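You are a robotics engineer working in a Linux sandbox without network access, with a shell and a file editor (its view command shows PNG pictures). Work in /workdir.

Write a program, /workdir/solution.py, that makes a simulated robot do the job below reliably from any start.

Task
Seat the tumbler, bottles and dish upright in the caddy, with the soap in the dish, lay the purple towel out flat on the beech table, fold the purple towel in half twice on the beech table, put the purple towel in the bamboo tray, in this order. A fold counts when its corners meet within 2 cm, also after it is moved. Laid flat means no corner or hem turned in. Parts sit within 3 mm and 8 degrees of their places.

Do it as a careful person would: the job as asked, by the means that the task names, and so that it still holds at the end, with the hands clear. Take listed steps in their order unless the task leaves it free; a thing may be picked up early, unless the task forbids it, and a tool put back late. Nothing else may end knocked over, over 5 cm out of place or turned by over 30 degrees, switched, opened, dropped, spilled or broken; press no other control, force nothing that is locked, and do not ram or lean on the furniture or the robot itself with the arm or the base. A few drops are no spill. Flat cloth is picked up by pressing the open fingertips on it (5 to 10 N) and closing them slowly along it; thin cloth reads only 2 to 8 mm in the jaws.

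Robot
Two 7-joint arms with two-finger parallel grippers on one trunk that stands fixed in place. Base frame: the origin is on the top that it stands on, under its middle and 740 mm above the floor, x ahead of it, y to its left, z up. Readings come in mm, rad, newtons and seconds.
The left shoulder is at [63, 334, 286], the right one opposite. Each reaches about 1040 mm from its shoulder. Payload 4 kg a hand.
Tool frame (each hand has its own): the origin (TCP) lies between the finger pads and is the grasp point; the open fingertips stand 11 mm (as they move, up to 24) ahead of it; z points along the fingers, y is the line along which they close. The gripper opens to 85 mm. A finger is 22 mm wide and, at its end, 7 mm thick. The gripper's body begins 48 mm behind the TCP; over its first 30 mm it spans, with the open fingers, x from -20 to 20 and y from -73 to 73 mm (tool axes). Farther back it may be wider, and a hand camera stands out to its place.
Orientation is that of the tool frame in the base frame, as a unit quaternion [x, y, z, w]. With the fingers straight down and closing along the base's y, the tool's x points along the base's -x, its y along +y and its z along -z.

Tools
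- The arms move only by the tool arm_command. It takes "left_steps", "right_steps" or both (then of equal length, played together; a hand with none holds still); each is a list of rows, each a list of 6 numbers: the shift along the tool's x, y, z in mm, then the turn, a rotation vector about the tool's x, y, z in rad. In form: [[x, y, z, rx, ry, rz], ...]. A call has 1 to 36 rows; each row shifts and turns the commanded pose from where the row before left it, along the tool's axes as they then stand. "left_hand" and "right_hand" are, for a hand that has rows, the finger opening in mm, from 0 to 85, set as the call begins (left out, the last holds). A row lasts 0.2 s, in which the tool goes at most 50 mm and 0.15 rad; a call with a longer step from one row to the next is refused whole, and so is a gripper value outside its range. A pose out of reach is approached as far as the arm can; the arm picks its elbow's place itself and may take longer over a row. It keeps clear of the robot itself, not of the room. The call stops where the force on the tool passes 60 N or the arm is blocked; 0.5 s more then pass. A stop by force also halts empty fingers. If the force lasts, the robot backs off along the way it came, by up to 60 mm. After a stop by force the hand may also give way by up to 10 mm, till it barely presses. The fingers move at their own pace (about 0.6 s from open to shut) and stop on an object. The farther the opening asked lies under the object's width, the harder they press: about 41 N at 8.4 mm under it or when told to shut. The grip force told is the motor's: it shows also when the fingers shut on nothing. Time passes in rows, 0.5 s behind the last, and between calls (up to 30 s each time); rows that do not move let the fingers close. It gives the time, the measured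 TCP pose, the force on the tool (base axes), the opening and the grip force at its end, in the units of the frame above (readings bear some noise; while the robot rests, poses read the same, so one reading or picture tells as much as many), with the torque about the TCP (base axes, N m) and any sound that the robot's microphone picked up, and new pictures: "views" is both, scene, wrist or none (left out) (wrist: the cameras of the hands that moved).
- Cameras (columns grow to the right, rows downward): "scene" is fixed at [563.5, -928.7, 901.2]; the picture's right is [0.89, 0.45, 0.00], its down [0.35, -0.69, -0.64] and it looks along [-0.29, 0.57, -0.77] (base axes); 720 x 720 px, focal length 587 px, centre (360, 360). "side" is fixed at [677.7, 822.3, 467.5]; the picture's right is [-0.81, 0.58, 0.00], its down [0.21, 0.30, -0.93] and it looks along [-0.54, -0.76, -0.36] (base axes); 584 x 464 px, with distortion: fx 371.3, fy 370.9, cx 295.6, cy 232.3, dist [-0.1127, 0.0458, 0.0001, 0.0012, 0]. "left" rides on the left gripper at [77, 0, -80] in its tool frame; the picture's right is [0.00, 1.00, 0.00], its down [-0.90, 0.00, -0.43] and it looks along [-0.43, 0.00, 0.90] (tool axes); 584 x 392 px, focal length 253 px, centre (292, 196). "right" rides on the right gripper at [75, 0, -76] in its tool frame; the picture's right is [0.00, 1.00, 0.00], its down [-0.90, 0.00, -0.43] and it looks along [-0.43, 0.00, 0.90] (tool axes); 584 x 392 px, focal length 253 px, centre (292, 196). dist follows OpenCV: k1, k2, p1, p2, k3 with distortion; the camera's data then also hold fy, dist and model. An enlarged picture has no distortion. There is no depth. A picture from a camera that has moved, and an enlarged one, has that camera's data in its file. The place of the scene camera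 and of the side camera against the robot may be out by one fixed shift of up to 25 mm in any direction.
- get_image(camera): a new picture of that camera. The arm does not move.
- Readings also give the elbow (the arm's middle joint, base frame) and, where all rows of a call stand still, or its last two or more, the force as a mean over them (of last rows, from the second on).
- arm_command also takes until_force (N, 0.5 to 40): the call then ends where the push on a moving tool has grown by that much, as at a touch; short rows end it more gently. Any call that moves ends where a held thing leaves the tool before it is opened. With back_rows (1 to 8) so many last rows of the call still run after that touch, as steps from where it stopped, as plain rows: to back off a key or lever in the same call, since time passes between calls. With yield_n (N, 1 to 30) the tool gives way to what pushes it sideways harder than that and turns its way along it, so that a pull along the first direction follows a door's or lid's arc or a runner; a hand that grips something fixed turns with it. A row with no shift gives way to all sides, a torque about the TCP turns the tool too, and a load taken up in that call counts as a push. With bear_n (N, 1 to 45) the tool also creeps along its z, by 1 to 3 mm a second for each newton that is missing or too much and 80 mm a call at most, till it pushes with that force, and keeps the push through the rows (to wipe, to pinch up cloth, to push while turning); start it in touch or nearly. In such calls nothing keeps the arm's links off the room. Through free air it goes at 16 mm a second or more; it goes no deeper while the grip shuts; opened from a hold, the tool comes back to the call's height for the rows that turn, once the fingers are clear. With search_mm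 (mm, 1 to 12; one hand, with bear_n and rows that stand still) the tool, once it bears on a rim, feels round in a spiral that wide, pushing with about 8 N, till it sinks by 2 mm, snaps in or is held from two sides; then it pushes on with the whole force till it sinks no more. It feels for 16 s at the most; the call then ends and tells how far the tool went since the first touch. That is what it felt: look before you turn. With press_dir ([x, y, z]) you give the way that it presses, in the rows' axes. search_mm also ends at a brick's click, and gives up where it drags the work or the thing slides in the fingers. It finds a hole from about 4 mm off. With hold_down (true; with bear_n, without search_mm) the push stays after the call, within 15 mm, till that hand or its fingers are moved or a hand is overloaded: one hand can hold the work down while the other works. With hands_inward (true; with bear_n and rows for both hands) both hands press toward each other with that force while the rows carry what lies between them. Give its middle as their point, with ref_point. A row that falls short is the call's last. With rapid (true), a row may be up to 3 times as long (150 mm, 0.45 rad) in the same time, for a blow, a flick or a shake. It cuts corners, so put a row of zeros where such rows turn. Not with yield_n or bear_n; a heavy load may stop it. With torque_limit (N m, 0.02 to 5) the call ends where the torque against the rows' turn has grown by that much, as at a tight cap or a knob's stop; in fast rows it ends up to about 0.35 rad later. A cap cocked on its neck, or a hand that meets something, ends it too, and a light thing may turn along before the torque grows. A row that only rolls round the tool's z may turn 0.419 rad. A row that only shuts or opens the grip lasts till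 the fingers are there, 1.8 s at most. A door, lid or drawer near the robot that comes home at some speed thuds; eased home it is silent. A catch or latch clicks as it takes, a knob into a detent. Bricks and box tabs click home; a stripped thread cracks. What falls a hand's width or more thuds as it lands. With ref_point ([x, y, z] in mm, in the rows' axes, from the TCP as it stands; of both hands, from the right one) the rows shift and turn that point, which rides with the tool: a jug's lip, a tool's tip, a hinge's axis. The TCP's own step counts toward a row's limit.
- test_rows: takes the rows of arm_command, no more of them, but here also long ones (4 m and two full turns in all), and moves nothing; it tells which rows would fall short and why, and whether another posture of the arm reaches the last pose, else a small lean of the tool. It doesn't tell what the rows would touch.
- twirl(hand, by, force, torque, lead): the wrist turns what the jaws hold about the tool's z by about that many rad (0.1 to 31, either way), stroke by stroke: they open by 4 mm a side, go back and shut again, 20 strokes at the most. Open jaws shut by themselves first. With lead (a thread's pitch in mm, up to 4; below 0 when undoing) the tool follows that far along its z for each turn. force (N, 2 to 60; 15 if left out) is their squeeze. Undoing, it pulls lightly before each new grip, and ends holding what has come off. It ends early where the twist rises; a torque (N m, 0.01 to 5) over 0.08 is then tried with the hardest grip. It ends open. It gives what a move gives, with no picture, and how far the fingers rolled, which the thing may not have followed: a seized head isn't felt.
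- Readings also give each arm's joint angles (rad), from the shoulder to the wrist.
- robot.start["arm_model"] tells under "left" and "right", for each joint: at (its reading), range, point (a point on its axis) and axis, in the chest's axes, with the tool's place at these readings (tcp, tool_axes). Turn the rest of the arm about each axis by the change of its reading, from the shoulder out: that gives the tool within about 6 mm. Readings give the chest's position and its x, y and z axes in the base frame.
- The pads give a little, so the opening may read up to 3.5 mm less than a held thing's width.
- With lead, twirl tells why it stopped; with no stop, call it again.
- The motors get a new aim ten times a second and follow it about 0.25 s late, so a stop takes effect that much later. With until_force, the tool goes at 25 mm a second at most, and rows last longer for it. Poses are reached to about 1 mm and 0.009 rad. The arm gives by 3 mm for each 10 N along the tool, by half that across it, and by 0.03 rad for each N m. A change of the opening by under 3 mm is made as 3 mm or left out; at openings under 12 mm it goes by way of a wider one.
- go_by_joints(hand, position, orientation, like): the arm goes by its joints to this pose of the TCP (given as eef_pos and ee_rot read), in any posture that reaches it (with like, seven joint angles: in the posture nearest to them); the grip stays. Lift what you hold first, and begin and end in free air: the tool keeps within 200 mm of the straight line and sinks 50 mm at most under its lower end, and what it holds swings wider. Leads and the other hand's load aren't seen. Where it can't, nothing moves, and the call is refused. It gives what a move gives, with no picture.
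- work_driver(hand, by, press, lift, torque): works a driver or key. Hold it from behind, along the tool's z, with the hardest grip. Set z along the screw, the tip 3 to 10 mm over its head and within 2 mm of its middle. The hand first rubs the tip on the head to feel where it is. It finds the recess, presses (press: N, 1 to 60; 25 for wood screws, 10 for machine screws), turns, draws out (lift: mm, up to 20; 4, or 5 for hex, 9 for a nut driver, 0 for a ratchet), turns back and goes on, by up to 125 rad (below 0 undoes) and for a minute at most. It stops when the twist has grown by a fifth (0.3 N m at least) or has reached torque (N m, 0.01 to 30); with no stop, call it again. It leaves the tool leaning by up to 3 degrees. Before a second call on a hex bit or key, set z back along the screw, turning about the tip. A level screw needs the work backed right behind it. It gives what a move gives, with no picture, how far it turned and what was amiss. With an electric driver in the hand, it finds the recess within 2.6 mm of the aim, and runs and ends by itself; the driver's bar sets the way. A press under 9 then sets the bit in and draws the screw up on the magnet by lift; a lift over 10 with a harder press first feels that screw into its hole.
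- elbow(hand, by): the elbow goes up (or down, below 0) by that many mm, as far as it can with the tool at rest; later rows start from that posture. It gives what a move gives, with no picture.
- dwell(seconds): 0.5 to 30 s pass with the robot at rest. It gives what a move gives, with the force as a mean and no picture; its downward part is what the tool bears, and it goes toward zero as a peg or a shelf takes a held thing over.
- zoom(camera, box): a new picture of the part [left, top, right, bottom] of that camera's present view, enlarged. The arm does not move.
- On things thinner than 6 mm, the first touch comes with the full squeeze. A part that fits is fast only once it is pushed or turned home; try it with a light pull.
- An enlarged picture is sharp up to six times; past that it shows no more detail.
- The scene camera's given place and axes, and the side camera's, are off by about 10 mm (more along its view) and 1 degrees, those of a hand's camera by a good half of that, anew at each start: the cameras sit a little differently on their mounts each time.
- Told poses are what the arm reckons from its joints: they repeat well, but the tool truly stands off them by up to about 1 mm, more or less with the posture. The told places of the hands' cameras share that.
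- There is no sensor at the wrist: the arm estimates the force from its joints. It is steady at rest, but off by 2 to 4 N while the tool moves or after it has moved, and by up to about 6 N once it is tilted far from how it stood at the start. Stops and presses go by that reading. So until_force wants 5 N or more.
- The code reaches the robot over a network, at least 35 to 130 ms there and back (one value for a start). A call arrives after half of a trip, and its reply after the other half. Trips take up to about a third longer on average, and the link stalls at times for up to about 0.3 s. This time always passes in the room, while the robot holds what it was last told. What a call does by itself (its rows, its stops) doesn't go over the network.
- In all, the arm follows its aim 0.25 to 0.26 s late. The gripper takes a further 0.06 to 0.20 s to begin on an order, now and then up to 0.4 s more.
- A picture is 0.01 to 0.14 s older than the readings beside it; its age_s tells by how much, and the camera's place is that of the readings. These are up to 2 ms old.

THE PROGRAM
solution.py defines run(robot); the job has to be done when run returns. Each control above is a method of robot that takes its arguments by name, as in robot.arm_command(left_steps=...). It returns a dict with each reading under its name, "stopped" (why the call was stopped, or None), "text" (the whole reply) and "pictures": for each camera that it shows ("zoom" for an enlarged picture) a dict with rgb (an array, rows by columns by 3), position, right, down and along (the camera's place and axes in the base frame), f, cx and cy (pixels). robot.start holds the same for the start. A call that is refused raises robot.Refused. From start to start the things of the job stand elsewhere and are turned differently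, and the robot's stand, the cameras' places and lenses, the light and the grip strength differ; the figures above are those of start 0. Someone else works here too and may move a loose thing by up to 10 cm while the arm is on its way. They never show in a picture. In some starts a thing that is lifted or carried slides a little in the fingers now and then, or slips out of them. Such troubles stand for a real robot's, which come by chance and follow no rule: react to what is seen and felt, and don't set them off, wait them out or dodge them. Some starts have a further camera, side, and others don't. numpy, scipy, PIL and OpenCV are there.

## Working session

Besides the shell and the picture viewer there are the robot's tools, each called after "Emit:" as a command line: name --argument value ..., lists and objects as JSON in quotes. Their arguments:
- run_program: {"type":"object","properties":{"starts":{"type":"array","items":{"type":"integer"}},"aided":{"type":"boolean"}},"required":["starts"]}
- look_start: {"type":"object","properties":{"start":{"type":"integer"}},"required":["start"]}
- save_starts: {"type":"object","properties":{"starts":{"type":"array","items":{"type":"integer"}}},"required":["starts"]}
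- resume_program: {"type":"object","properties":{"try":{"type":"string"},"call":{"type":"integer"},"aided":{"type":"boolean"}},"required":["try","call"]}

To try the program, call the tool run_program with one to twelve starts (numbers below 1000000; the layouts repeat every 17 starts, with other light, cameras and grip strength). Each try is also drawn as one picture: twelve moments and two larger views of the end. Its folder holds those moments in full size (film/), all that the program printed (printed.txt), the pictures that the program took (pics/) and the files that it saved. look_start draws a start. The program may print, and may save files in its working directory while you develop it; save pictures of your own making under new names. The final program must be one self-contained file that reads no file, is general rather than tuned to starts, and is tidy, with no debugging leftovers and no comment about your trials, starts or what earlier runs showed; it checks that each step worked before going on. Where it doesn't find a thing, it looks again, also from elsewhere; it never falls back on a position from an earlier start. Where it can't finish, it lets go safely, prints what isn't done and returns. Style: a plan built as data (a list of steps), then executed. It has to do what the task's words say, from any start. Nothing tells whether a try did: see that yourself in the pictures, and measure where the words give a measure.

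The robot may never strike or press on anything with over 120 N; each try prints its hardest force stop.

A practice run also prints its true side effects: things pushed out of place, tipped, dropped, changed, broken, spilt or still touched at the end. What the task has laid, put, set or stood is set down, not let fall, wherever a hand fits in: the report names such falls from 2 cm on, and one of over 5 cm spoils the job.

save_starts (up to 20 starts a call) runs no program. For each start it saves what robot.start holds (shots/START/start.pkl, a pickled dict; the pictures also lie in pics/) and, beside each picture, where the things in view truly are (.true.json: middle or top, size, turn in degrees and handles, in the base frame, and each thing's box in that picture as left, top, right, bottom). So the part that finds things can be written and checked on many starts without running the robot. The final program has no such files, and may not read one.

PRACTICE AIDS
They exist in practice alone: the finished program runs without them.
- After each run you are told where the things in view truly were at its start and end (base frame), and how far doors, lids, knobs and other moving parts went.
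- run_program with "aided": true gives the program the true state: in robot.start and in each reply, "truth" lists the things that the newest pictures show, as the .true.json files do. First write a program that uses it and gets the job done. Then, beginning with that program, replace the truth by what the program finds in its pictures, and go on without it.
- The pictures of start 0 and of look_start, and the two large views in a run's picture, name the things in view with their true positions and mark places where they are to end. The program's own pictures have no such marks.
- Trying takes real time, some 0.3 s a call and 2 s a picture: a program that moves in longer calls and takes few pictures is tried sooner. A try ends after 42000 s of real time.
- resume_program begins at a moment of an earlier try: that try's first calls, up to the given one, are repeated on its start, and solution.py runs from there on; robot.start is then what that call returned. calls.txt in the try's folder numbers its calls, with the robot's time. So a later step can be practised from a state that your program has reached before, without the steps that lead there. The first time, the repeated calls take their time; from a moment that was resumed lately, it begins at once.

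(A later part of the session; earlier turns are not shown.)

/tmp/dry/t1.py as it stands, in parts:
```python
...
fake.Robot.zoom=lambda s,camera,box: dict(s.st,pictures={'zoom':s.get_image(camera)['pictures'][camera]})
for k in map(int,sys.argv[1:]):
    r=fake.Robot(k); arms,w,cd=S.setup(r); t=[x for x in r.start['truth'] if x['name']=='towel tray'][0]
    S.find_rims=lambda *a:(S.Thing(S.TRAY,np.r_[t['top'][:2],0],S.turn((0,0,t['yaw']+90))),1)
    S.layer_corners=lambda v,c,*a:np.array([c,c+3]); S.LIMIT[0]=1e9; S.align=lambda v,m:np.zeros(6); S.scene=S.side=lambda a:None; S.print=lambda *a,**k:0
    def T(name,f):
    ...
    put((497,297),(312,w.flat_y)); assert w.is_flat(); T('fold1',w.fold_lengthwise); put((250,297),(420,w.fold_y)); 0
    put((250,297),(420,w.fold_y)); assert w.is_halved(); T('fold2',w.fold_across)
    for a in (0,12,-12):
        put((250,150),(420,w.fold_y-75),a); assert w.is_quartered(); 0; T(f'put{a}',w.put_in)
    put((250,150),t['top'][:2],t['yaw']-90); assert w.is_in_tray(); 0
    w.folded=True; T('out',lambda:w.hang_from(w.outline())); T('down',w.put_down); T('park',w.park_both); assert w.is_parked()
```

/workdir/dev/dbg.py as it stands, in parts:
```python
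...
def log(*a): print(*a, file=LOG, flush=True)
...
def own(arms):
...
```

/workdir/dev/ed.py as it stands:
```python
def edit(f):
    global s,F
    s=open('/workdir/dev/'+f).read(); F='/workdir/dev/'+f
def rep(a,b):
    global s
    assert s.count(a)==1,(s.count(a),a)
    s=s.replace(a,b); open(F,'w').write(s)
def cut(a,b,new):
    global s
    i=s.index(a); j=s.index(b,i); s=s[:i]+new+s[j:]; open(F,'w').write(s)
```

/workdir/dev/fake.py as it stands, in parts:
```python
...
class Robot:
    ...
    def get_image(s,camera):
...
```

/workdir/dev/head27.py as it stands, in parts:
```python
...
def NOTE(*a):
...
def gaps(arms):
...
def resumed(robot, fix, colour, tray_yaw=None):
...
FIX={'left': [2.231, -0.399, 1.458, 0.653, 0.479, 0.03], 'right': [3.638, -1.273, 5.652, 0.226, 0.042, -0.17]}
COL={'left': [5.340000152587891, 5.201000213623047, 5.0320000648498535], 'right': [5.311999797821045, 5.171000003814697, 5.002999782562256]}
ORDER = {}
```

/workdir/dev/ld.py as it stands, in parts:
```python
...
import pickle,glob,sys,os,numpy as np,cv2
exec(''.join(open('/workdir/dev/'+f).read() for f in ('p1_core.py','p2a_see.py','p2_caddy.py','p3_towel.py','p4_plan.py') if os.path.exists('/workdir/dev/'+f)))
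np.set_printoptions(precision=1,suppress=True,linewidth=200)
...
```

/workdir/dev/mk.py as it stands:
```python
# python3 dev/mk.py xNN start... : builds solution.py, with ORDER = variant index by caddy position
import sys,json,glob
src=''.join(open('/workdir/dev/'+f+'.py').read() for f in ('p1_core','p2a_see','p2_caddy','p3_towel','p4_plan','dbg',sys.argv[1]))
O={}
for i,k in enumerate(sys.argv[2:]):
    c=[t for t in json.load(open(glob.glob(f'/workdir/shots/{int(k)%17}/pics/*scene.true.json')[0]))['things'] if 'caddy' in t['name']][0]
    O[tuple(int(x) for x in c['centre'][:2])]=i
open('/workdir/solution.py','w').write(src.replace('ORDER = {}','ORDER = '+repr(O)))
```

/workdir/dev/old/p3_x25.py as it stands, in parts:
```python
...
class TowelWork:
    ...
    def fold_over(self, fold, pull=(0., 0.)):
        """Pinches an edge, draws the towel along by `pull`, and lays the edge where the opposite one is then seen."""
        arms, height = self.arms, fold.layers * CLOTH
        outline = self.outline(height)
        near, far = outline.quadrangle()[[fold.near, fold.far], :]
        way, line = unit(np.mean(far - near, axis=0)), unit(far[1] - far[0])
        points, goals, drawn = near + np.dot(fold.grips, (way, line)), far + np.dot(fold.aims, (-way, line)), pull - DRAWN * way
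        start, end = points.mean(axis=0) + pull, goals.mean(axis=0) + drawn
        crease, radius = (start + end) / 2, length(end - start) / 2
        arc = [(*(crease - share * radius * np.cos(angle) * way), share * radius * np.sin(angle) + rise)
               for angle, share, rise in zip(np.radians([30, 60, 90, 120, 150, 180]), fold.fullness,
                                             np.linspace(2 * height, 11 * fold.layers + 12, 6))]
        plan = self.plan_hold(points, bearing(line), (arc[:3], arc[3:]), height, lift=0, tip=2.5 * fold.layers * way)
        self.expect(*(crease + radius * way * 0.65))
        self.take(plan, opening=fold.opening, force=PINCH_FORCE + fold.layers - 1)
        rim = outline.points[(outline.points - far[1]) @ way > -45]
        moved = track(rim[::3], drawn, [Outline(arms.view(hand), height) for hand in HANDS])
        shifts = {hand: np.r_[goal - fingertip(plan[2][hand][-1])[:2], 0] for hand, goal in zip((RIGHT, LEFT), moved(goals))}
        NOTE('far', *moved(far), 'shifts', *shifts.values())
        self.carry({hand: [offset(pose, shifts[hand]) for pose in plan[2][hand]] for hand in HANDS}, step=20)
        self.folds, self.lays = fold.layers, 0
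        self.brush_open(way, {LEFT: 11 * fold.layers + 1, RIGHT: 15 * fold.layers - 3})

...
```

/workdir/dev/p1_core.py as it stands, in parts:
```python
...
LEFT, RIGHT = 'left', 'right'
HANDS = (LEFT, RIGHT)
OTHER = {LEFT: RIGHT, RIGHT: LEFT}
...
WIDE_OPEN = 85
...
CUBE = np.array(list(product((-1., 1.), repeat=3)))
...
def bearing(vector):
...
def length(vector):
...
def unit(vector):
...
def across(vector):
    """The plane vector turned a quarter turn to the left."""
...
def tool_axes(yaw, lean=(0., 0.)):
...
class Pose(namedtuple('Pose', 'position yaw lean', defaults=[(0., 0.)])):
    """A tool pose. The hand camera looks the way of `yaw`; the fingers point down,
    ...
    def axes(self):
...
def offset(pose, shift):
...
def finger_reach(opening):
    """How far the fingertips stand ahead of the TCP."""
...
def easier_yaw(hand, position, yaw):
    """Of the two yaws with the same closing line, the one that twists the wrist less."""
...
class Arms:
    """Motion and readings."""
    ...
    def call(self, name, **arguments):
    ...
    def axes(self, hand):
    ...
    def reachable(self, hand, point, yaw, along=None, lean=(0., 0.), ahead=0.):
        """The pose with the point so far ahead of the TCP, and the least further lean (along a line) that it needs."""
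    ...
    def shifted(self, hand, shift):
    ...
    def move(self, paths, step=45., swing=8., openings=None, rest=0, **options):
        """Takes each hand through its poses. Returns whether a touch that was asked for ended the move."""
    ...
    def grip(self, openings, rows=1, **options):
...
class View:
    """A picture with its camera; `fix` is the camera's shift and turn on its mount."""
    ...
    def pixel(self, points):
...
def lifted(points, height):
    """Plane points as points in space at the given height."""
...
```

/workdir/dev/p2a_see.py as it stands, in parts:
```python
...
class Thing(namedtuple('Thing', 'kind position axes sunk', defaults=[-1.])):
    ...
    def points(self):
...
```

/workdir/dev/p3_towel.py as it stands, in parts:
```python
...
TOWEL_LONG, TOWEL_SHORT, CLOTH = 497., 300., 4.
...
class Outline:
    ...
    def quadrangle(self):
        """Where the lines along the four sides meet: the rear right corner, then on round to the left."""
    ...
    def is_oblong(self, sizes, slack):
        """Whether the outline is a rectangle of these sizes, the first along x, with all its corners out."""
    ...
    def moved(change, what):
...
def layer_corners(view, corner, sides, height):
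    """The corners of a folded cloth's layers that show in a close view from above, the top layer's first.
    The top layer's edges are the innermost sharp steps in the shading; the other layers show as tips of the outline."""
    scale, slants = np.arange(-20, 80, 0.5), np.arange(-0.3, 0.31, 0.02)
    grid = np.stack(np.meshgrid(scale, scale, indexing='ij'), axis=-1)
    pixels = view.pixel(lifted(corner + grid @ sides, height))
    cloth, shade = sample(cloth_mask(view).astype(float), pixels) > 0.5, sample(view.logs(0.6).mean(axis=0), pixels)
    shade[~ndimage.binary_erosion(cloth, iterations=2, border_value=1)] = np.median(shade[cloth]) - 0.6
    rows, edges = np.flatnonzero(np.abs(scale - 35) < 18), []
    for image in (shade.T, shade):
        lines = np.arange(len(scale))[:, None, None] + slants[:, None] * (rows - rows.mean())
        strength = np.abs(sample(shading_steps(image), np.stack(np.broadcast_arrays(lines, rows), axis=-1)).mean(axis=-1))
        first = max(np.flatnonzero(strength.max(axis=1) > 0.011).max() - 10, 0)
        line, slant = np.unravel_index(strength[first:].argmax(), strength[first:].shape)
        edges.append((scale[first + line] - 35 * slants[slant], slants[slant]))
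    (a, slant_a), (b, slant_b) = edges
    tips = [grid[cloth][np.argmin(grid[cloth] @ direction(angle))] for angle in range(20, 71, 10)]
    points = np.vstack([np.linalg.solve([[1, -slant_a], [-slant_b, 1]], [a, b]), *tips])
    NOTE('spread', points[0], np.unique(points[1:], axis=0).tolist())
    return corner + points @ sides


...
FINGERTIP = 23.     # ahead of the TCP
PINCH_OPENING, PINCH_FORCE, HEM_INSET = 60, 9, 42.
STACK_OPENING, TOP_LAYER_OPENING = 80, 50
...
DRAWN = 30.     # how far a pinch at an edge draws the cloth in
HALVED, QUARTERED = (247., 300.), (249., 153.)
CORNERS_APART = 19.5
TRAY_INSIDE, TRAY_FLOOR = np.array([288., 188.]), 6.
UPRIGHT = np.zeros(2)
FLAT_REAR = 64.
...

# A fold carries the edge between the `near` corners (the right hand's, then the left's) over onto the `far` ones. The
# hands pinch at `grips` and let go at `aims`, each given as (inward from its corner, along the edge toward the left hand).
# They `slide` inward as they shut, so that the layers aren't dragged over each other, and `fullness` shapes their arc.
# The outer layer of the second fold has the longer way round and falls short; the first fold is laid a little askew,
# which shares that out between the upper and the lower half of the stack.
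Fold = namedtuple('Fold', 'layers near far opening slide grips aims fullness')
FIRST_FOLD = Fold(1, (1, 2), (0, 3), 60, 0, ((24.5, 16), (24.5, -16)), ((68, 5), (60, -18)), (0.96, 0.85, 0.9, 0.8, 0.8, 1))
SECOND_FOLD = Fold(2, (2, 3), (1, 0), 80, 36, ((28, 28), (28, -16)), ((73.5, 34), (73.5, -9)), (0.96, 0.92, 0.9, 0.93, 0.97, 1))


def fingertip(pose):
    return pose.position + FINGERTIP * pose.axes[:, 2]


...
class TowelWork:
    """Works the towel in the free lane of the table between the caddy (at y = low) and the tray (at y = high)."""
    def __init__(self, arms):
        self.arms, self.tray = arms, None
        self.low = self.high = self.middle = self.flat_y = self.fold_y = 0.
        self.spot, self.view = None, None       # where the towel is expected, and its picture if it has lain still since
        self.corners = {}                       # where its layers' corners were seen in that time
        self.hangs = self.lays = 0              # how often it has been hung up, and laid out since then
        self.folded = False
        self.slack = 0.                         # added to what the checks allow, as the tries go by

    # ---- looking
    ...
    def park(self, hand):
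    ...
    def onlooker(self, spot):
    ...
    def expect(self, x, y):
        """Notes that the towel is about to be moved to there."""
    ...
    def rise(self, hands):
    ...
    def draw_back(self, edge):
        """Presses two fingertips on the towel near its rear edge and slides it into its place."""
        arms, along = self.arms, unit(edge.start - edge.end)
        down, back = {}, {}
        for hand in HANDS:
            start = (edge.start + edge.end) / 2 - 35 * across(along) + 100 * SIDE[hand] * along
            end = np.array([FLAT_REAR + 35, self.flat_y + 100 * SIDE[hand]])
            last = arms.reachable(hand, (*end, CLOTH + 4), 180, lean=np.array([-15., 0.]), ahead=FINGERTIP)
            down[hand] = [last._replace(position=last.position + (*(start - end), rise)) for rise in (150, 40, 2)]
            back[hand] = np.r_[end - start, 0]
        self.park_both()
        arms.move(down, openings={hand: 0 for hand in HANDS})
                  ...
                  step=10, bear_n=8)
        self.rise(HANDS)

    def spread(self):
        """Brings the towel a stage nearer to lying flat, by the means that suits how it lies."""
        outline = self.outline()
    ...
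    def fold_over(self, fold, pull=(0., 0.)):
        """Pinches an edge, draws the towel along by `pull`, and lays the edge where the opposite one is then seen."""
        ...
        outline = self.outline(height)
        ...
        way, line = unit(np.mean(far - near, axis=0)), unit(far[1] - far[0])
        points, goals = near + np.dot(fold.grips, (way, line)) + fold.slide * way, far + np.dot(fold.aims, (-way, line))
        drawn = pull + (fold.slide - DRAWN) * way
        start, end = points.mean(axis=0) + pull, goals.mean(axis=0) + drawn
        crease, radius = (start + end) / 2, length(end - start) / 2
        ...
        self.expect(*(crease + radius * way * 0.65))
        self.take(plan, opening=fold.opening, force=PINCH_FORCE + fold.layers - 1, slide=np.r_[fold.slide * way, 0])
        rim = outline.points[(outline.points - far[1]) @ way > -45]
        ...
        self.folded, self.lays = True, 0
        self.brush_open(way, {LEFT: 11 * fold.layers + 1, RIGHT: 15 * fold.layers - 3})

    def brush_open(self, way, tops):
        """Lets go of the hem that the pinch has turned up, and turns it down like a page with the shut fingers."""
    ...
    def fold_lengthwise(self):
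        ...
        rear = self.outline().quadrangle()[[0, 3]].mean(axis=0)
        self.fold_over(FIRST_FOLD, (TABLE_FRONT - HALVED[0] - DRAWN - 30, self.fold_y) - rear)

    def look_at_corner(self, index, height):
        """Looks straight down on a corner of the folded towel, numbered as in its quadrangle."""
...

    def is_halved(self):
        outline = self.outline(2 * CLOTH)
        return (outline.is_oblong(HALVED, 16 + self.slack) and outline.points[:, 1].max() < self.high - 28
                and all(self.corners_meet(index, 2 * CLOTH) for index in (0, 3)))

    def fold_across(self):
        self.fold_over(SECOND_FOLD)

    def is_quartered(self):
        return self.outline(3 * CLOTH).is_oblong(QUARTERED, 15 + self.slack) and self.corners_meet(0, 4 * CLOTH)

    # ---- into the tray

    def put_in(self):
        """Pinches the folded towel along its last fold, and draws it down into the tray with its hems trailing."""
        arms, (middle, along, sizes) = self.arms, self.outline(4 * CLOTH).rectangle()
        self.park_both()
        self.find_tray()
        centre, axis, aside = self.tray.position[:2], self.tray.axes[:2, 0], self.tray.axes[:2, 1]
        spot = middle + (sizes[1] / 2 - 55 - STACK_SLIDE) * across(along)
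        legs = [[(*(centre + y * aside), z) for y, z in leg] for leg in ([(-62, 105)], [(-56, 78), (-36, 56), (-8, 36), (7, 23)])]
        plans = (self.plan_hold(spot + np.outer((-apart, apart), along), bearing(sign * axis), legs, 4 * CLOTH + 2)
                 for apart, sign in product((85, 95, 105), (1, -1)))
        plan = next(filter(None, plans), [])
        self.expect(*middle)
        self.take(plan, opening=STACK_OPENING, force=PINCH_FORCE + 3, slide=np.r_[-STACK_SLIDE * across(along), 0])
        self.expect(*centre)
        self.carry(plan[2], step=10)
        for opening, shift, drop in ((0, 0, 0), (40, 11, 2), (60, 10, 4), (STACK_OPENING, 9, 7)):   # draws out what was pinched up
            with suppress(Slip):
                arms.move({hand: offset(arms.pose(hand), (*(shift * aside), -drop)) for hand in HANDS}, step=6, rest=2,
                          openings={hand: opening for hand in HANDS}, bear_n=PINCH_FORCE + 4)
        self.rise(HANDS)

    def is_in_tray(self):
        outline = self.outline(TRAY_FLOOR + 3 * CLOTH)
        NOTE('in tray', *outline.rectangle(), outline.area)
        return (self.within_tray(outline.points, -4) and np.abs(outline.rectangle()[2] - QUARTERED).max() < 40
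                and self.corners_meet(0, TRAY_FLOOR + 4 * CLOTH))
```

View /tmp/a.png

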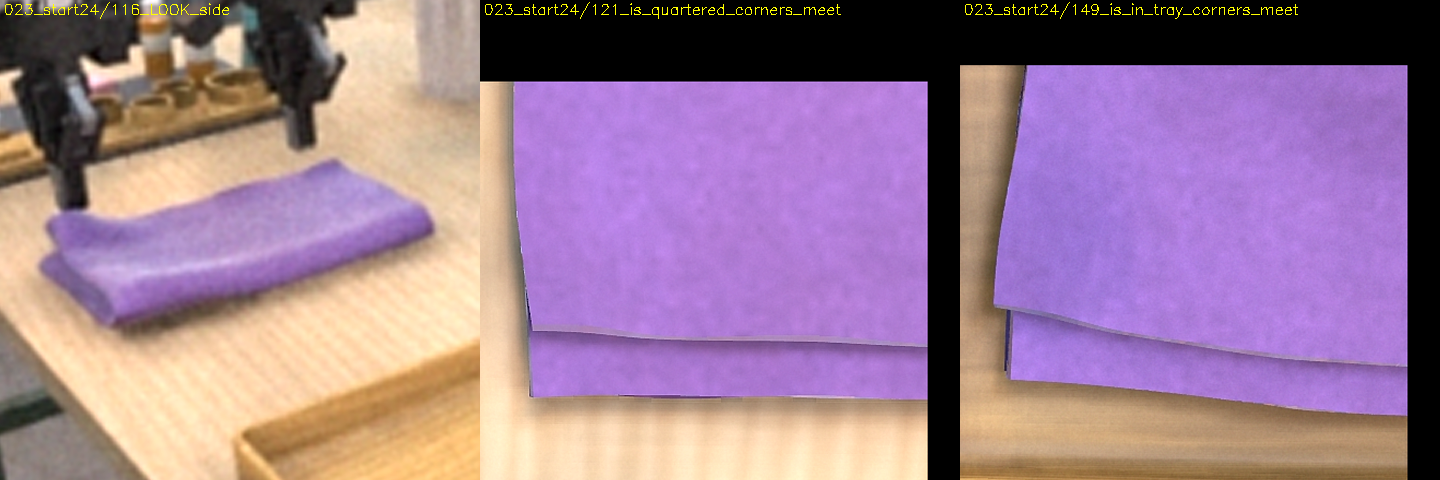

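```bash
cd /workdir; cat >> dev/head27.py <<'E'
def stack(arms, tag):
    c = np.array(own(arms)[0], float)[[1, 0, 3, 2]]
    f = lambda v: '(%.0f,%.0f)' % tuple(v[:2])
    print(tag, 'L1', f(c[0]), '21', f(c[1] - c[0]), '34', f(c[2] - c[3]), '41', f(c[3] - c[0]), 'z', c[:, 2].astype(int).tolist(), 'max', max(gaps(arms)))
    return c
def zoomed(arms, tag):
    p = arms.robot.get_image(camera='scene')['pictures']['scene']
    v = View(p, np.eye(3), np.zeros(6)); q = v.pixel(np.array(own(arms)[0], float).mean(0) + (40, 50, 0))
    arms.call('zoom', camera='scene', box=[int(x) for x in np.r_[q - 60, q + 60]])
def press(arms, hand, spot, w, lean=0., force=8, top=28.):
    lean = np.array([0., lean])
    arms.move({hand: [arms.reachable(hand, (*spot, z), 180, lean=lean, ahead=finger_reach(w)) for z in (90, top + 12, top)]}, openings={hand: w})
    arms.grip({hand: w}, rows=2, bear_n=force)
def lift(arms, hand, follow):
    with suppress(Slip): arms.move({hand: [arms.shifted(hand, (0, -follow, 14)), arms.shifted(hand, (0, -follow, 70))]}, step=10)
E
cat dev/head27.py > dev/x27.py; cat >> dev/x27.py <<'E'
def run(robot):
    try:
        arms, w = resumed(robot, FIX, COL); h = RIGHT
        c = stack(arms, 'start')
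        press(arms, h, c[3, :2] + (24, 37), 50); stack(arms, 'T1 pressed')
        arms.grip({h: 30}, bear_n=8); stack(arms, 'closed'); zoomed(arms, 1)
        lift(arms, h, 15); c = stack(arms, 'lifted'); zoomed(arms, 2)
        press(arms, h, c[3, :2] + (24, 42), 60); stack(arms, 'T2 pressed')
        arms.move({h: arms.shifted(h, (0, -14, 0))}, step=25, rest=2, openings={h: 32}, bear_n=8); stack(arms, 'closed'); zoomed(arms, 3)
        arms.move({h: arms.shifted(h, (0, -14, 0))}, step=25, rest=2, openings={h: 60}, bear_n=8); stack(arms, 'opened')
        lift(arms, h, 0); c = stack(arms, 'lifted'); zoomed(arms, 4)
    except Exception as t: log('FAIL', traceback.format_exc()); print('failed', str(t)[:80])
E
python3 dev/mk.py x27; cd /tmp/dry; cat > t8.py <<'E'
import warnings; warnings.simplefilter("ignore")
import sys; sys.path[:0]=['/workdir','/workdir/dev']
import fake, solution as S, numpy as np, builtins
S.pickle=type('P',(),{'dump':staticmethod(lambda *a:0)}); S.cv2.imwrite=lambda *a:0; S.open=lambda *a:builtins.open('/dev/null','wb')
fake.Robot.zoom=lambda s,camera,box: dict(s.st,pictures={'zoom':s.get_image(camera)['pictures'][camera]})
S.own=lambda a:([[292,-194,9],[294,-187,3],[293,-175,26],[293,-194,17]],.27); S.zoomed=lambda *a:0
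r=fake.Robot(7); a=S.Arms(r); a.move({'left':S.Pose(np.array([400,230,330.]),180),'right':S.Pose(np.array([290,-259,241.]),270)})
S.run(r)
E
python3 t8.py; tail -5 log.txt | cut -c1-200
```

```text
start L1 (294,-187) 21 (-2,-7) 34 (0,-19) 41 (-1,12) z [3, 9, 17, 26] max 19
T1 pressed L1 (294,-187) 21 (-2,-7) 34 (0,-19) 41 (-1,12) z [3, 9, 17, 26] max 19
closed L1 (294,-187) 21 (-2,-7) 34 (0,-19) 41 (-1,12) z [3, 9, 17, 26] max 19
lifted L1 (294,-187) 21 (-2,-7) 34 (0,-19) 41 (-1,12) z [3, 9, 17, 26] max 19
T2 pressed L1 (294,-187) 21 (-2,-7) 34 (0,-19) 41 (-1,12) z [3, 9, 17, 26] max 19
closed L1 (294,-187) 21 (-2,-7) 34 (0,-19) 41 (-1,12) z [3, 9, 17, 26] max 19
opened L1 (294,-187) 21 (-2,-7) 34 (0,-19) 41 (-1,12) z [3, 9, 17, 26] max 19
lifted L1 (294,-187) 21 (-2,-7) 34 (0,-19) 41 (-1,12) z [3, 9, 17, 26] max 19
006_press t7 R[317, -133, 47]w60.0F0 ([[292,-194,9],[294,-187,3],[293,-175,26],[293,-194,17]],0.27)  
007_press t8 R[317, -133, 47]w60.0F0 ([[292,-194,9],[294,-187,3],[293,-175,26],[293,-194,17]],0.27)  
008_ t9 R[317, -147, 47]w32.0F0 ([[292,-194,9],[294,-187,3],[293,-175,26],[293,-194,17]],0.27)  
009_ t10 R[317, -161, 47]w60.0F0 ([[292,-194,9],[294,-187,3],[293,-175,26],[293,-194,17]],0.27)  
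010_lift t11 R[317, -161, 117]w60.0F0 ([[292,-194,9],[294,-187,3],[293,-175,26],[293,-194,17]],0.27)  
```

Emit:
resume_program --try "023_start24" --call 121 --aided true

```text
start 24: the program ran to its end; ended at 287 s after 20 calls; force stops 0; side effects: none; picture: runs/029_start24/film.png
truly, at the start (base frame, mm): bamboo caddy middle [370.0, -411.0, 22.0], turned 90.0 degrees; teal tumbler middle [185.0, -505.0, 47.0], turned 109.0 degrees; travel bottle middle [266.0, -497.0, 47.0], turned -24.0 degrees; travel bottle middle [285.0, -561.0, 47.0], turned -46.0 degrees; travel bottle middle [456.0, -633.0, 15.0], turned -1.0 degrees; china soap dish middle [509.0, -516.0, 15.0], turned 104.0 degrees; pink guest soap middle [386.0, -509.0, 20.0], turned 103.0 degrees; purple towel middle [302.0, -131.0, 22.0], its own corners [[408.0, -120.0, 3.0], [247.0, -200.0, 3.0], [180.0, -143.0, 14.0], [431.0, -62.0, 5.0]], 25% lying open; beech table top [180.0, -105.0, 0.0], turned 90.0 degrees; towel tray top [400.0, 258.0, 6.0], turned 89.0 degrees; boot dryer key middle [-136.0, -840.0, 190.0], slid to -0.0 (shut 0.0, open 4.0); bamboo tray middle [400.0, 258.0, 18.0], turned 89.0 degrees; grey parts board middle [370.0, -475.0, 3.0], turned 90.0 degrees
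truly, at the end (base frame, mm): bamboo caddy middle [370.0, -411.0, 22.0], turned 90.0 degrees; teal tumbler middle [185.0, -505.0, 47.0], turned 109.0 degrees; travel bottle middle [266.0, -497.0, 47.0], turned -24.0 degrees; travel bottle middle [285.0, -561.0, 47.0], turned -46.0 degrees; travel bottle middle [456.0, -633.0, 15.0], turned -1.0 degrees; china soap dish middle [509.0, -516.0, 15.0], turned 104.0 degrees; pink guest soap middle [386.0, -509.0, 20.0], turned 103.0 degrees; purple towel middle [406.0, -130.0, 12.0], its own corners [[297.0, -219.0, 9.0], [298.0, -212.0, 3.0], [292.0, -207.0, 23.0], [298.0, -219.0, 17.0]], 27% lying open; beech table top [180.0, -105.0, 0.0], turned 90.0 degrees; towel tray top [400.0, 258.0, 6.0], turned 89.0 degrees; bamboo tray middle [400.0, 258.0, 18.0], turned 89.0 degrees; grey parts board middle [370.0, -475.0, 3.0], turned 90.0 degrees
truly, parts that move: boot dryer key slides from 0 (shut) to 4 (open) mm: -0 at the start, -0 to -0 on the way, -0 at the end
start L1 (294,-187) 21 (-2,-7) 34 (0,-19) 41 (-1,12) z [3, 9, 17, 26] max 19
T1 pressed L1 (294,-187) 21 (-2,-7) 34 (1,-19) 41 (-2,12) z [3, 9, 17, 21] max 19
closed L1 (294,-182) 21 (-2,-6) 34 (0,-20) 41 (-1,14) z [3, 9, 16, 16] max 20
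lifted L1 (296,-195) 21 (-2,-7) 34 (2,-18) 41 (-3,11) z [3, 9, 17, 25] max 18
T2 pressed L1 (296,-195) 21 (-2,-7) 34 (2,-18) 41 (-3,11) z [3, 9, 16, 22] max 18
closed L1 (297,-196) 21 (-1,-6) 34 (4,-19) 41 (-4,13) z [2, 9, 16, 17] max 19
opened L1 (297,-212) 21 (0,-7) 34 (4,-12) 41 (-4,4) z [2, 7, 13, 17] max 13
lifted L1 (298,-212) 21 (-1,-7) 34 (6,-12) 41 (-6,5) z [3, 9, 17, 23] max 13
```

```bash
cd /workdir; cut -c1-60 runs/029_start24/log.txt; python3 dev/mont.py /tmp/a.png 4 0.55 runs/029_start24/0*zoomed*.png
```

```text
001_press t276 R[317, -138, 48]w50.4F2 ([[292,-194,9],[294,-
002_press t277 R[316, -138, 43]w50.4F2 ([[292,-194,9],[294,-
003_ t278 R[317, -138, 38]w28.8F8 ([[292,-188,9],[294,-182,3
004_zoomed PIC scene
005_lift t280 R[316, -154, 69]w30.8F2 ([[294,-202,9],[296,-1
006_zoomed PIC scene
007_press t282 R[317, -142, 47]w60.0F1 ([[294,-202,9],[296,-
008_press t283 R[317, -142, 42]w60.0F2 ([[294,-202,9],[296,-
009_ t284 R[317, -155, 38]w31.2F7 ([[296,-202,9],[297,-196,2
010_zoomed PIC scene
011_ t285 R[317, -170, 36]w60.0F1 ([[297,-219,7],[297,-212,2
012_lift t287 R[317, -170, 105]w60.0F2 ([[297,-219,9],[298,-
013_zoomed PIC scene
```

View /tmp/a.png

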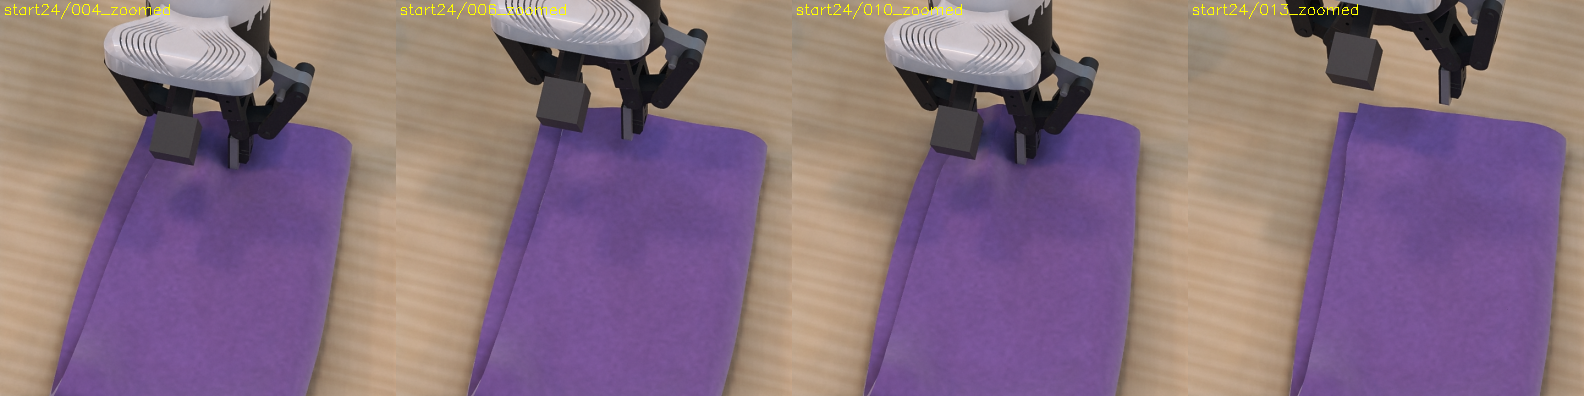

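```bash
cd /workdir; cat >> dev/head27.py <<'E'
def inch(arms, h, corner, sign, w0, w1, rock, tag, force=8, inx=24, iny=12, slides=(1, 1)):
    u = np.array([0., -sign]); spot = corner[:2] + (inx, iny + w0 / 2); a = (w0 - w1) / 2
    def pose(z, shift, lean, w): return arms.reachable(h, (*(spot + shift * u), z), 180, lean=-lean * u, ahead=finger_reach(w))
    arms.move({h: [pose(z, 0, rock, w0) for z in (90, 40, 24)]}, openings={h: w0})
    arms.grip({h: w0}, rows=3, bear_n=force)
    arms.move({h: offset(arms.pose(h), np.r_[slides[0] * a * u, 0])}, step=25, rest=2, openings={h: w1}, bear_n=force); stack(arms, tag + ' closed')
    if rock:
        tip = fingertip(arms.pose(h)); p = Pose(tip, 180, rock * u)
        arms.move({h: offset(p, -FINGERTIP * p.axes[:, 2])}, rest=1, bear_n=force)
    arms.move({h: offset(arms.pose(h), np.r_[slides[1] * a * u, 0])}, step=25, rest=2, openings={h: w0}, bear_n=force); stack(arms, '  opened')
    lift(arms, h, 0); return stack(arms, '  lifted')
E
cat dev/head27.py > dev/x27.py; cat >> dev/x27.py <<'E'
def run(robot):
    try:
        arms, w = resumed(robot, FIX, COL); h = RIGHT
        c = stack(arms, 'start')
        c = inch(arms, h, c[3], 1, 60, 36, 5, 'A rock5'); zoomed(arms, 1)
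        c = inch(arms, h, c[3], -1, 60, 36, 5, 'B back'); zoomed(arms, 1)
        c = inch(arms, h, c[3], 1, 60, 32, 0, 'C plain'); zoomed(arms, 1)
        c = inch(arms, h, c[3], 1, 60, 32, 0, 'D plain'); zoomed(arms, 1)
    except Exception as t: log('FAIL', traceback.format_exc()); print('failed', str(t)[:80])
E
python3 dev/mk.py x27; cd /tmp/dry; python3 t8.py | tail -2; grep -c . log.txt; grep FAIL log.txt
```

```text
  opened L1 (294,-187) 21 (-2,-7) 34 (0,-19) 41 (-1,12) z [3, 9, 17, 26] max 19
  lifted L1 (294,-187) 21 (-2,-7) 34 (0,-19) 41 (-1,12) z [3, 9, 17, 26] max 19
23
```

Emit:
resume_program --try "023_start24" --call 121 --aided true

```text
start 24: the program ran to its end; ended at 307 s after 33 calls; force stops 0; side effects: none; picture: runs/030_start24/film.png
truly, at the start (base frame, mm): bamboo caddy middle [370.0, -411.0, 22.0], turned 90.0 degrees; teal tumbler middle [185.0, -505.0, 47.0], turned 109.0 degrees; travel bottle middle [266.0, -497.0, 47.0], turned -24.0 degrees; travel bottle middle [285.0, -561.0, 47.0], turned -46.0 degrees; travel bottle middle [456.0, -633.0, 15.0], turned -1.0 degrees; china soap dish middle [509.0, -516.0, 15.0], turned 104.0 degrees; pink guest soap middle [386.0, -509.0, 20.0], turned 103.0 degrees; purple towel middle [302.0, -131.0, 22.0], its own corners [[408.0, -120.0, 3.0], [247.0, -200.0, 3.0], [180.0, -143.0, 14.0], [431.0, -62.0, 5.0]], 25% lying open; beech table top [180.0, -105.0, 0.0], turned 90.0 degrees; towel tray top [400.0, 258.0, 6.0], turned 89.0 degrees; boot dryer key middle [-136.0, -840.0, 190.0], slid to -0.0 (shut 0.0, open 4.0); bamboo tray middle [400.0, 258.0, 18.0], turned 89.0 degrees; grey parts board middle [370.0, -475.0, 3.0], turned 90.0 degrees
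truly, at the end (base frame, mm): bamboo caddy middle [370.0, -411.0, 22.0], turned 90.0 degrees; teal tumbler middle [185.0, -505.0, 47.0], turned 109.0 degrees; travel bottle middle [266.0, -497.0, 47.0], turned -24.0 degrees; travel bottle middle [285.0, -561.0, 47.0], turned -46.0 degrees; travel bottle middle [456.0, -633.0, 15.0], turned -1.0 degrees; china soap dish middle [509.0, -516.0, 15.0], turned 104.0 degrees; pink guest soap middle [386.0, -509.0, 20.0], turned 103.0 degrees; purple towel middle [401.0, -149.0, 11.0], its own corners [[302.0, -248.0, 9.0], [301.0, -243.0, 3.0], [293.0, -231.0, 23.0], [301.0, -248.0, 17.0]], 27% lying open; beech table top [180.0, -105.0, 0.0], turned 90.0 degrees; towel tray top [400.0, 258.0, 6.0], turned 89.0 degrees; grey parts board middle [370.0, -475.0, 3.0], turned 90.0 degrees; bamboo tray middle [400.0, 258.0, 18.0], turned 89.0 degrees
truly, parts that move: boot dryer key slides from 0 (shut) to 4 (open) mm: -0 at the start, -0 to -0 on the way, -0 at the end
start L1 (294,-187) 21 (-2,-7) 34 (0,-19) 41 (-1,12) z [3, 9, 17, 26] max 19
A rock5 closed L1 (295,-186) 21 (-1,-7) 34 (1,-18) 41 (-1,12) z [2, 8, 14, 14] max 19
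  opened L1 (295,-195) 21 (-1,-7) 34 (1,-10) 41 (-1,1) z [3, 8, 13, 19] max 10
  lifted L1 (295,-196) 21 (0,-7) 34 (2,-10) 41 (-1,2) z [3, 9, 17, 24] max 10
B back closed L1 (296,-185) 21 (-1,-6) 34 (1,-19) 41 (-2,16) z [3, 9, 18, 18] max 22
  opened L1 (294,-189) 21 (0,-5) 34 (1,-18) 41 (-1,17) z [3, 9, 18, 16] max 22
  lifted L1 (295,-190) 21 (-2,-5) 34 (3,-19) 41 (-4,16) z [3, 9, 17, 24] max 21
C plain closed L1 (294,-187) 21 (-1,-5) 34 (1,-19) 41 (-2,17) z [2, 9, 14, 13] max 22
  opened L1 (296,-215) 21 (0,-5) 34 (4,-18) 41 (-5,15) z [2, 9, 15, 15] max 21
  lifted L1 (298,-217) 21 (-1,-5) 34 (6,-18) 41 (-7,14) z [3, 9, 17, 23] max 20
D plain closed L1 (297,-214) 21 (0,-5) 34 (4,-18) 41 (-5,15) z [2, 8, 13, 13] max 21
  opened L1 (299,-241) 21 (0,-5) 34 (7,-18) 41 (-7,14) z [2, 8, 14, 16] max 20
  lifted L1 (301,-243) 21 (1,-5) 34 (8,-17) 41 (-8,12) z [3, 9, 17, 23] max 19
```

```bash
cd /workdir; cat > /tmp/e4.py <<'E'
exec(open('/workdir/dev/ed.py').read()); edit('p3_towel.py')
cut("# A fold carries the edge between", "def fingertip", '''# A fold carries the edge between the `near` corners (the right hand's, then the left's) over onto the `far` ones. The
# hands pinch at `grips` and let go at `aims`, each given as (inward from its corner, along the edge toward the left hand).
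# `fullness` shapes their arc. The outer layer of the second fold has the longer way round and falls short; the first
# fold is laid a little askew, which shares that out between the upper and the lower half of the stack.
Fold = namedtuple('Fold', 'layers near far opening grips aims fullness')
FIRST_FOLD = Fold(1, (1, 2), (0, 3), 60, ((24.5, 16), (24.5, -16)), ((69, 4), (62, -18)), (0.96, 0.85, 0.9, 0.8, 0.8, 1))
SECOND_FOLD = Fold(2, (2, 3), (1, 0), STACK_OPENING, ((28, 28), (28, -16)), ((73.5, 34), (73.5, -9)), (0.96, 0.92, 0.9, 0.93, 0.97, 1))


''')
rep("""        points, goals = near + np.dot(fold.grips, (way, line)) + fold.slide * way, far + np.dot(fold.aims, (-way, line))
        drawn = pull + (fold.slide - DRAWN) * way
""","""        points, goals, drawn = near + np.dot(fold.grips, (way, line)), far + np.dot(fold.aims, (-way, line)), pull - DRAWN * way
""")
rep(", slide=np.r_[fold.slide * way, 0])", ")")
rep("""        self.brush_open(way, {LEFT: 11 * fold.layers + 1, RIGHT: 15 * fold.layers - 3})
""","""        self.overhang = np.inf
        self.brush_open(way, {LEFT: 11 * fold.layers + 1, RIGHT: 15 * fold.layers - 3})
        laid = self.outline(1.5 * height + 2).quadrangle()[fold.far, :]
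        NOTE('overhang', *(laid - moved(far)))
        self.overhang = length(laid - moved(far))[fold.layers - 1:].max()
""")
rep("""        self.folded = False
""","""        self.folded = False
        self.overhang = 0.                      # how far the last fold juts out over the corners that it hides
""")
rep("""    NOTE('spread', points[0], np.unique(points[1:], axis=0).tolist())
    return corner + points @ sides
""","""    NOTE('spread', points[0], np.unique(points[1:], axis=0).tolist())
    return points
""")
rep('''    """The corners of a folded cloth's layers that show in a close view from above, the top layer's first.
    The top layer's edges are the innermost sharp steps in the shading; the other layers show as tips of the outline."""''',
'''    """The corners of a folded cloth's layers that show in a close view from above, measured along `sides`, the top layer's
    first. Its edges are the innermost sharp steps in the shading; the other layers show as tips of the outline."""''')
rep("""self.fold_y) - rear)
""","""self.fold_y) - rear)
        self.even_out((3, 0), 2 * CLOTH, 17)
""")
cut("    def look_at_corner(", "    # ---- into the tray", '''    def is_halved(self):
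        outline = self.outline(2 * CLOTH)
        return (outline.is_oblong(HALVED, 16 + self.slack) and outline.points[:, 1].max() < self.high - 28
                and self.corners_meet((3, 0), 2 * CLOTH))

    def fold_across(self):
        self.fold_over(SECOND_FOLD)
        self.even_out((0,), 4 * CLOTH, 16)

    def is_quartered(self):
        return self.outline(3 * CLOTH).is_oblong(QUARTERED, 15 + self.slack) and self.corners_meet((0,), 4 * CLOTH)

    # ---- where the corners meet

    def corner_frame(self, index, height):
        """A corner of the folded towel's outline, numbered as in its quadrangle, and the directions of its two sides."""
        corners = self.outline(height).quadrangle()
        return corners[index], unit(corners[[(index + 1) % 4, index - 1]] - corners[index])

    def corner_gap(self, index, height):
        """Looks straight down on a corner, and returns the greatest distance between the layers' corners there."""
        if index not in self.corners:
            arms, (corner, sides) = self.arms, self.corner_frame(index, height)
            hand, lean = self.onlooker(self.outline(height).middle), np.array([0., 12.])
            place = np.r_[corner, 330] - tool_axes(270, lean) @ arms.lenses[hand].origin
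            arms.move({hand: arms.reachable(hand, place, 270, lean=lean), OTHER[hand]: self.park(OTHER[hand])},
                      openings={hand: WIDE_OPEN}, rest=1)
            view = arms.view(hand, lifted(corner + (30 + 50 * CUBE[:, :2]) @ sides, height))
            self.corners[index] = layer_corners(view, corner, sides, height)
            NOTE('corner', index, corner + self.corners[index][0] @ sides)
        return length(self.corners[index][:, None] - self.corners[index]).max()

    def corners_meet(self, indices, height):
        return self.overhang < CORNERS_APART - 3 and all(self.corner_gap(index, height) < CORNERS_APART for index in indices)

    def draw_out(self, index, height):
        """Walks the top layer toward the corner that lies farthest from its own. The hand rests on its outer finger
        while the inner one gathers some cloth, and then on the inner one while the outer spreads that out."""
        arms, (corner, sides), (top, *others) = self.arms, self.corner_frame(index, height), self.corners[index]
        short = unit(max(others - top, key=length))
        way, spot = unit(short @ sides), corner + (top + 18 + PINCH_OPENING / 2 * np.abs(short)) @ sides
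        hand = self.onlooker(self.outline(height).middle)
        yaw = easier_yaw(hand, spot, bearing(way) + 90)

        def rocked(point, angle):
            return arms.reachable(hand, point, yaw, across(way), angle * way, FINGERTIP)
        self.expect(*self.spot)
        arms.move({hand: [rocked((*spot, 1.5 * height + rise), -ROCK) for rise in (120, 12, -4)]}, openings={hand: PINCH_OPENING})
        for angle, opening, slide in ((-ROCK, PINCH_OPENING - STROKE, STROKE / 2), (ROCK, PINCH_OPENING, STROKE / 4)):
            arms.move({hand: rocked(fingertip(arms.pose(hand)), angle)}, rest=2, bear_n=8)
            arms.move({hand: offset(arms.pose(hand), np.r_[slide * way, 0])}, rest=2, openings={hand: opening}, bear_n=8)
        self.rise([hand])

    def even_out(self, indices, height, gap):
        """Draws the top layer out where its corners fall short by more than `gap`, unless the fold is past mending."""
        for index in 4 * indices:
            if self.overhang < CORNERS_APART and self.outline(height).area < 85000 and gap < self.corner_gap(index, height) < 42:
                self.draw_out(index, height)

''')
rep("""        self.rise(HANDS)

    def is_in_tray(self):""","""        self.rise(HANDS)
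        self.even_out((0,), TRAY_FLOOR + 4 * CLOTH, 14)

    def is_in_tray(self):""")
rep("self.corners_meet(0, TRAY_FLOOR + 4 * CLOTH)","self.corners_meet((0,), TRAY_FLOOR + 4 * CLOTH)")
rep("CORNERS_APART = 19.5\n","CORNERS_APART = 19.5\nROCK, STROKE = 5., 24.\n")
E
python3 /tmp/e4.py; grep -n "look_at_corner" dev/p*.py
python3 - <<'E'
s=open('/workdir/dev/head27.py').read()
s+='''
_do = TowelWork.draw_out
def draw_out(self, index, height):
    g = self.corner_gap(index, height); stack(self.arms, f'before (seen {g:.1f})'); _do(self, index, height); stack(self.arms, '  after')
TowelWork.draw_out = draw_out
def run(robot):
    try:
        arms, w = resumed(robot, FIX, COL); w.spot = (420, -110)
        w.even_out((0,), 16, 16); print(w.is_quartered(), w.corner_gap(0, 16))
        w.put_in(); stack(arms, 'tray'); print(w.is_in_tray(), w.corner_gap(0, 22))
    except Exception as t: log('FAIL', traceback.format_exc()); print('failed', str(t)[:80])
'''
open('/workdir/dev/x27.py','w').write(s)
E
python3 dev/mk.py x27; cd /tmp/dry; python3 - <<'E'
s=open('t1.py').read()
s=s.replace("S.layer_corners=lambda v,c,*a:np.array([c,c+3])","S.layer_corners=lambda v,c,*a:np.array([next(GAP),(0,0),(1,1)],float)").replace("for k in map","import itertools; GAP=itertools.cycle([(0,20),(3,3),(14,14),(3,3),(20,2),(3,3),(3,3)]); S.stack=lambda *a:0\nfor k in map")
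s=s.replace("assert w.is_halved()","w.overhang=0; T('even1',lambda:w.even_out((3,0),8,17)); w.is_halved()").replace("assert w.is_quartered(); 0;","w.overhang=0; T('even2',lambda:w.even_out((0,),16,16)); w.is_quartered();").replace("assert w.is_in_tray(); 0","w.overhang=0; [T('even3',lambda:(w.expect(*w.spot),w.even_out((0,),22,14))) for _ in range(4)]; w.is_in_tray()")
open('t1.py','w').write(s)
E
python3 t1.py 0 4 7 15 2>&1 | tail -30; grep -c draw_out log.txt
```

```text
Traceback (most recent call last):
  File "/tmp/dry/t1.py", line 10, in <module>
    S.layer_corners=lambda v,c,*a:np.array([next(GAP),(0,0),(1,1)],float); S.LIMIT[0]=1e9; S.align=lambda v,m:np.zeros(6); S.scene=S.side=lambda a:None; S.print=lambda *a,**k:0
                                                                           ^^^^^^^
AttributeError: module 'solution' has no attribute 'LIMIT'
0
```

```bash
cd /workdir; sed -i 's/^ORDER = {}$/ORDER = {}\nLIMIT = [0]/' dev/x27.py dev/head27.py; python3 dev/mk.py x27; cd /tmp/dry; python3 t1.py 0 4 7 15 2>&1 | tail -30; grep -c draw_out log.txt; grep draw_out log.txt | head -14 | cut -c1-80
```

```text
== start 0 -287 146 -60 -50
== start 4 -423 60 -105 -132
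  ELBOW right (-131, [114.0, -214.0, 484.0]) ['drape', 'take']
== start 7 -374 157 -60 -50
== start 15 -364 157 -60 -50
0
```

```bash
cd /tmp/dry; tail -22 t1.py | cut -c1-220; wc -l log.txt; grep -c corner_gap log.txt; tail -30 log.txt | cut -c1-90
```

```text
    S.layer_corners=lambda v,c,*a:np.array([next(GAP),(0,0),(1,1)],float); S.LIMIT[0]=1e9; S.align=lambda v,m:np.zeros(6); S.scene=S.side=lambda a:None; S.print=lambda *a,**k:0
    def T(name,f):
        try: return f()
        except S.Trouble as t: print('  TROUBLE',name,t,[ (x.name,x.lineno) for x in traceback.extract_tb(t.__traceback__)][2:-1]); w.put_down()
    T('cal',lambda:arms.calibrate(S.CALIBRATION_SPOTS)); T('mark',lambda:w.mark_out(cd)); low,high=w.low,w.high
    print('== start',k,round(low),round(high),round(w.flat_y),round(w.fold_y))
    def put(size,mid,turn=0): r.size,r.mid,r.turn=size,mid,turn; w.expect(*mid)
    put((300,200),(302,(low+high)/2-50))
    ob=w.lay_by_ear; import itertools; cy=itertools.cycle([1,1,1,.1]); S.Outline.seam=lambda *a:next(cy)
    def lbe():
        h=arms.position('right')[:2]; r.size=(500,300); r.turn=35; r.mid=h+(-5,-10)+250*S.direction(35)+150*S.direction(125)
        ob(); r.turn=0
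    w.lay_by_ear=lbe
    T('open',w.spread)
    put((494,300),(312,w.flat_y)); T('forward',w.spread)
    put((490,300),(380,w.flat_y)); T('drag',w.spread)
    put((497,297),(312,w.flat_y)); assert w.is_flat(); T('fold1',w.fold_lengthwise); put((250,297),(420,w.fold_y)); 0
    put((250,297),(420,w.fold_y)); w.overhang=0; T('even1',lambda:w.even_out((3,0),8,17)); w.is_halved(); T('fold2',w.fold_across)
    for a in (0,12,-12):
        put((250,150),(420,w.fold_y-75),a); w.overhang=0; T('even2',lambda:w.even_out((0,),16,16)); w.is_quartered(); T(f'put{a}',w.put_in)
    put((250,150),t['top'][:2],t['yaw']-90); w.overhang=0; [T('even3',lambda:(w.expect(*w.spot),w.even_out((0,),22,14))) for _ in range(4)]; w.is_in_tray()
    w.folded=True; T('out',lambda:w.hang_from(w.outline())); T('down',w.put_down); T('park',w.park_both); assert w.is_parked()
0 log.txt
0
```

Emit:
resume_program --try "023_start24" --call 121 --aided true

```text
start 24: the program ran to its end; ended at 375 s after 61 calls; force stops 0; side effects: none; picture: runs/031_start24/film.png
truly, at the start (base frame, mm): bamboo caddy middle [370.0, -411.0, 22.0], turned 90.0 degrees; teal tumbler middle [185.0, -505.0, 47.0], turned 109.0 degrees; travel bottle middle [266.0, -497.0, 47.0], turned -24.0 degrees; travel bottle middle [285.0, -561.0, 47.0], turned -46.0 degrees; travel bottle middle [456.0, -633.0, 15.0], turned -1.0 degrees; china soap dish middle [509.0, -516.0, 15.0], turned 104.0 degrees; pink guest soap middle [386.0, -509.0, 20.0], turned 103.0 degrees; purple towel middle [302.0, -131.0, 22.0], its own corners [[408.0, -120.0, 3.0], [247.0, -200.0, 3.0], [180.0, -143.0, 14.0], [431.0, -62.0, 5.0]], 25% lying open; beech table top [180.0, -105.0, 0.0], turned 90.0 degrees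; towel tray top [400.0, 258.0, 6.0], turned 89.0 degrees; boot dryer key middle [-136.0, -840.0, 190.0], slid to -0.0 (shut 0.0, open 4.0); bamboo tray middle [400.0, 258.0, 18.0], turned 89.0 degrees; grey parts board middle [370.0, -475.0, 3.0], turned 90.0 degrees
truly, at the end (base frame, mm): bamboo caddy middle [370.0, -411.0, 22.0], turned 90.0 degrees; teal tumbler middle [185.0, -505.0, 47.0], turned 109.0 degrees; travel bottle middle [266.0, -497.0, 47.0], turned -24.0 degrees; travel bottle middle [285.0, -561.0, 47.0], turned -46.0 degrees; travel bottle middle [456.0, -633.0, 15.0], turned -1.0 degrees; china soap dish middle [509.0, -516.0, 15.0], turned 104.0 degrees; pink guest soap middle [386.0, -509.0, 20.0], turned 103.0 degrees; purple towel middle [400.0, 238.0, 22.0], its own corners [[287.0, 170.0, 15.0], [285.0, 170.0, 9.0], [284.0, 180.0, 43.0], [289.0, 170.0, 21.0]], 23% lying open; beech table top [180.0, -105.0, 0.0], turned 90.0 degrees; towel tray top [400.0, 258.0, 6.0], turned 89.0 degrees; bamboo tray middle [400.0, 258.0, 18.0], turned 89.0 degrees; grey parts board middle [370.0, -475.0, 3.0], turned 90.0 degrees
truly, parts that move: boot dryer key slides from 0 (shut) to 4 (open) mm: -0 at the start, -0 to -0 on the way, -0 at the end
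before (seen 19.9) L1 (294,-187) 21 (-2,-7) 34 (0,-19) 41 (-1,12) z [3, 9, 17, 26] max 19
  after L1 (295,-191) 21 (-2,-7) 34 (1,-11) 41 (-2,3) z [3, 9, 17, 24] max 11
True 10.514922729150218
before (seen 19.5) L1 (278,198) 21 (2,-6) 34 (2,-18) 41 (1,11) z [9, 15, 23, 31] max 18
  after L1 (284,175) 21 (2,-5) 34 (7,-20) 41 (-4,15) z [9, 15, 24, 29] max 21
before (seen 23.5) L1 (284,175) 21 (2,-5) 34 (7,-20) 41 (-4,15) z [9, 15, 24, 29] max 21
  after L1 (285,170) 21 (2,0) 34 (5,-10) 41 (-1,10) z [9, 15, 21, 43] max 11
tray L1 (285,170) 21 (2,0) 34 (5,-10) 41 (-1,10) z [9, 15, 21, 43] max 11
True 13.30897386484373
```

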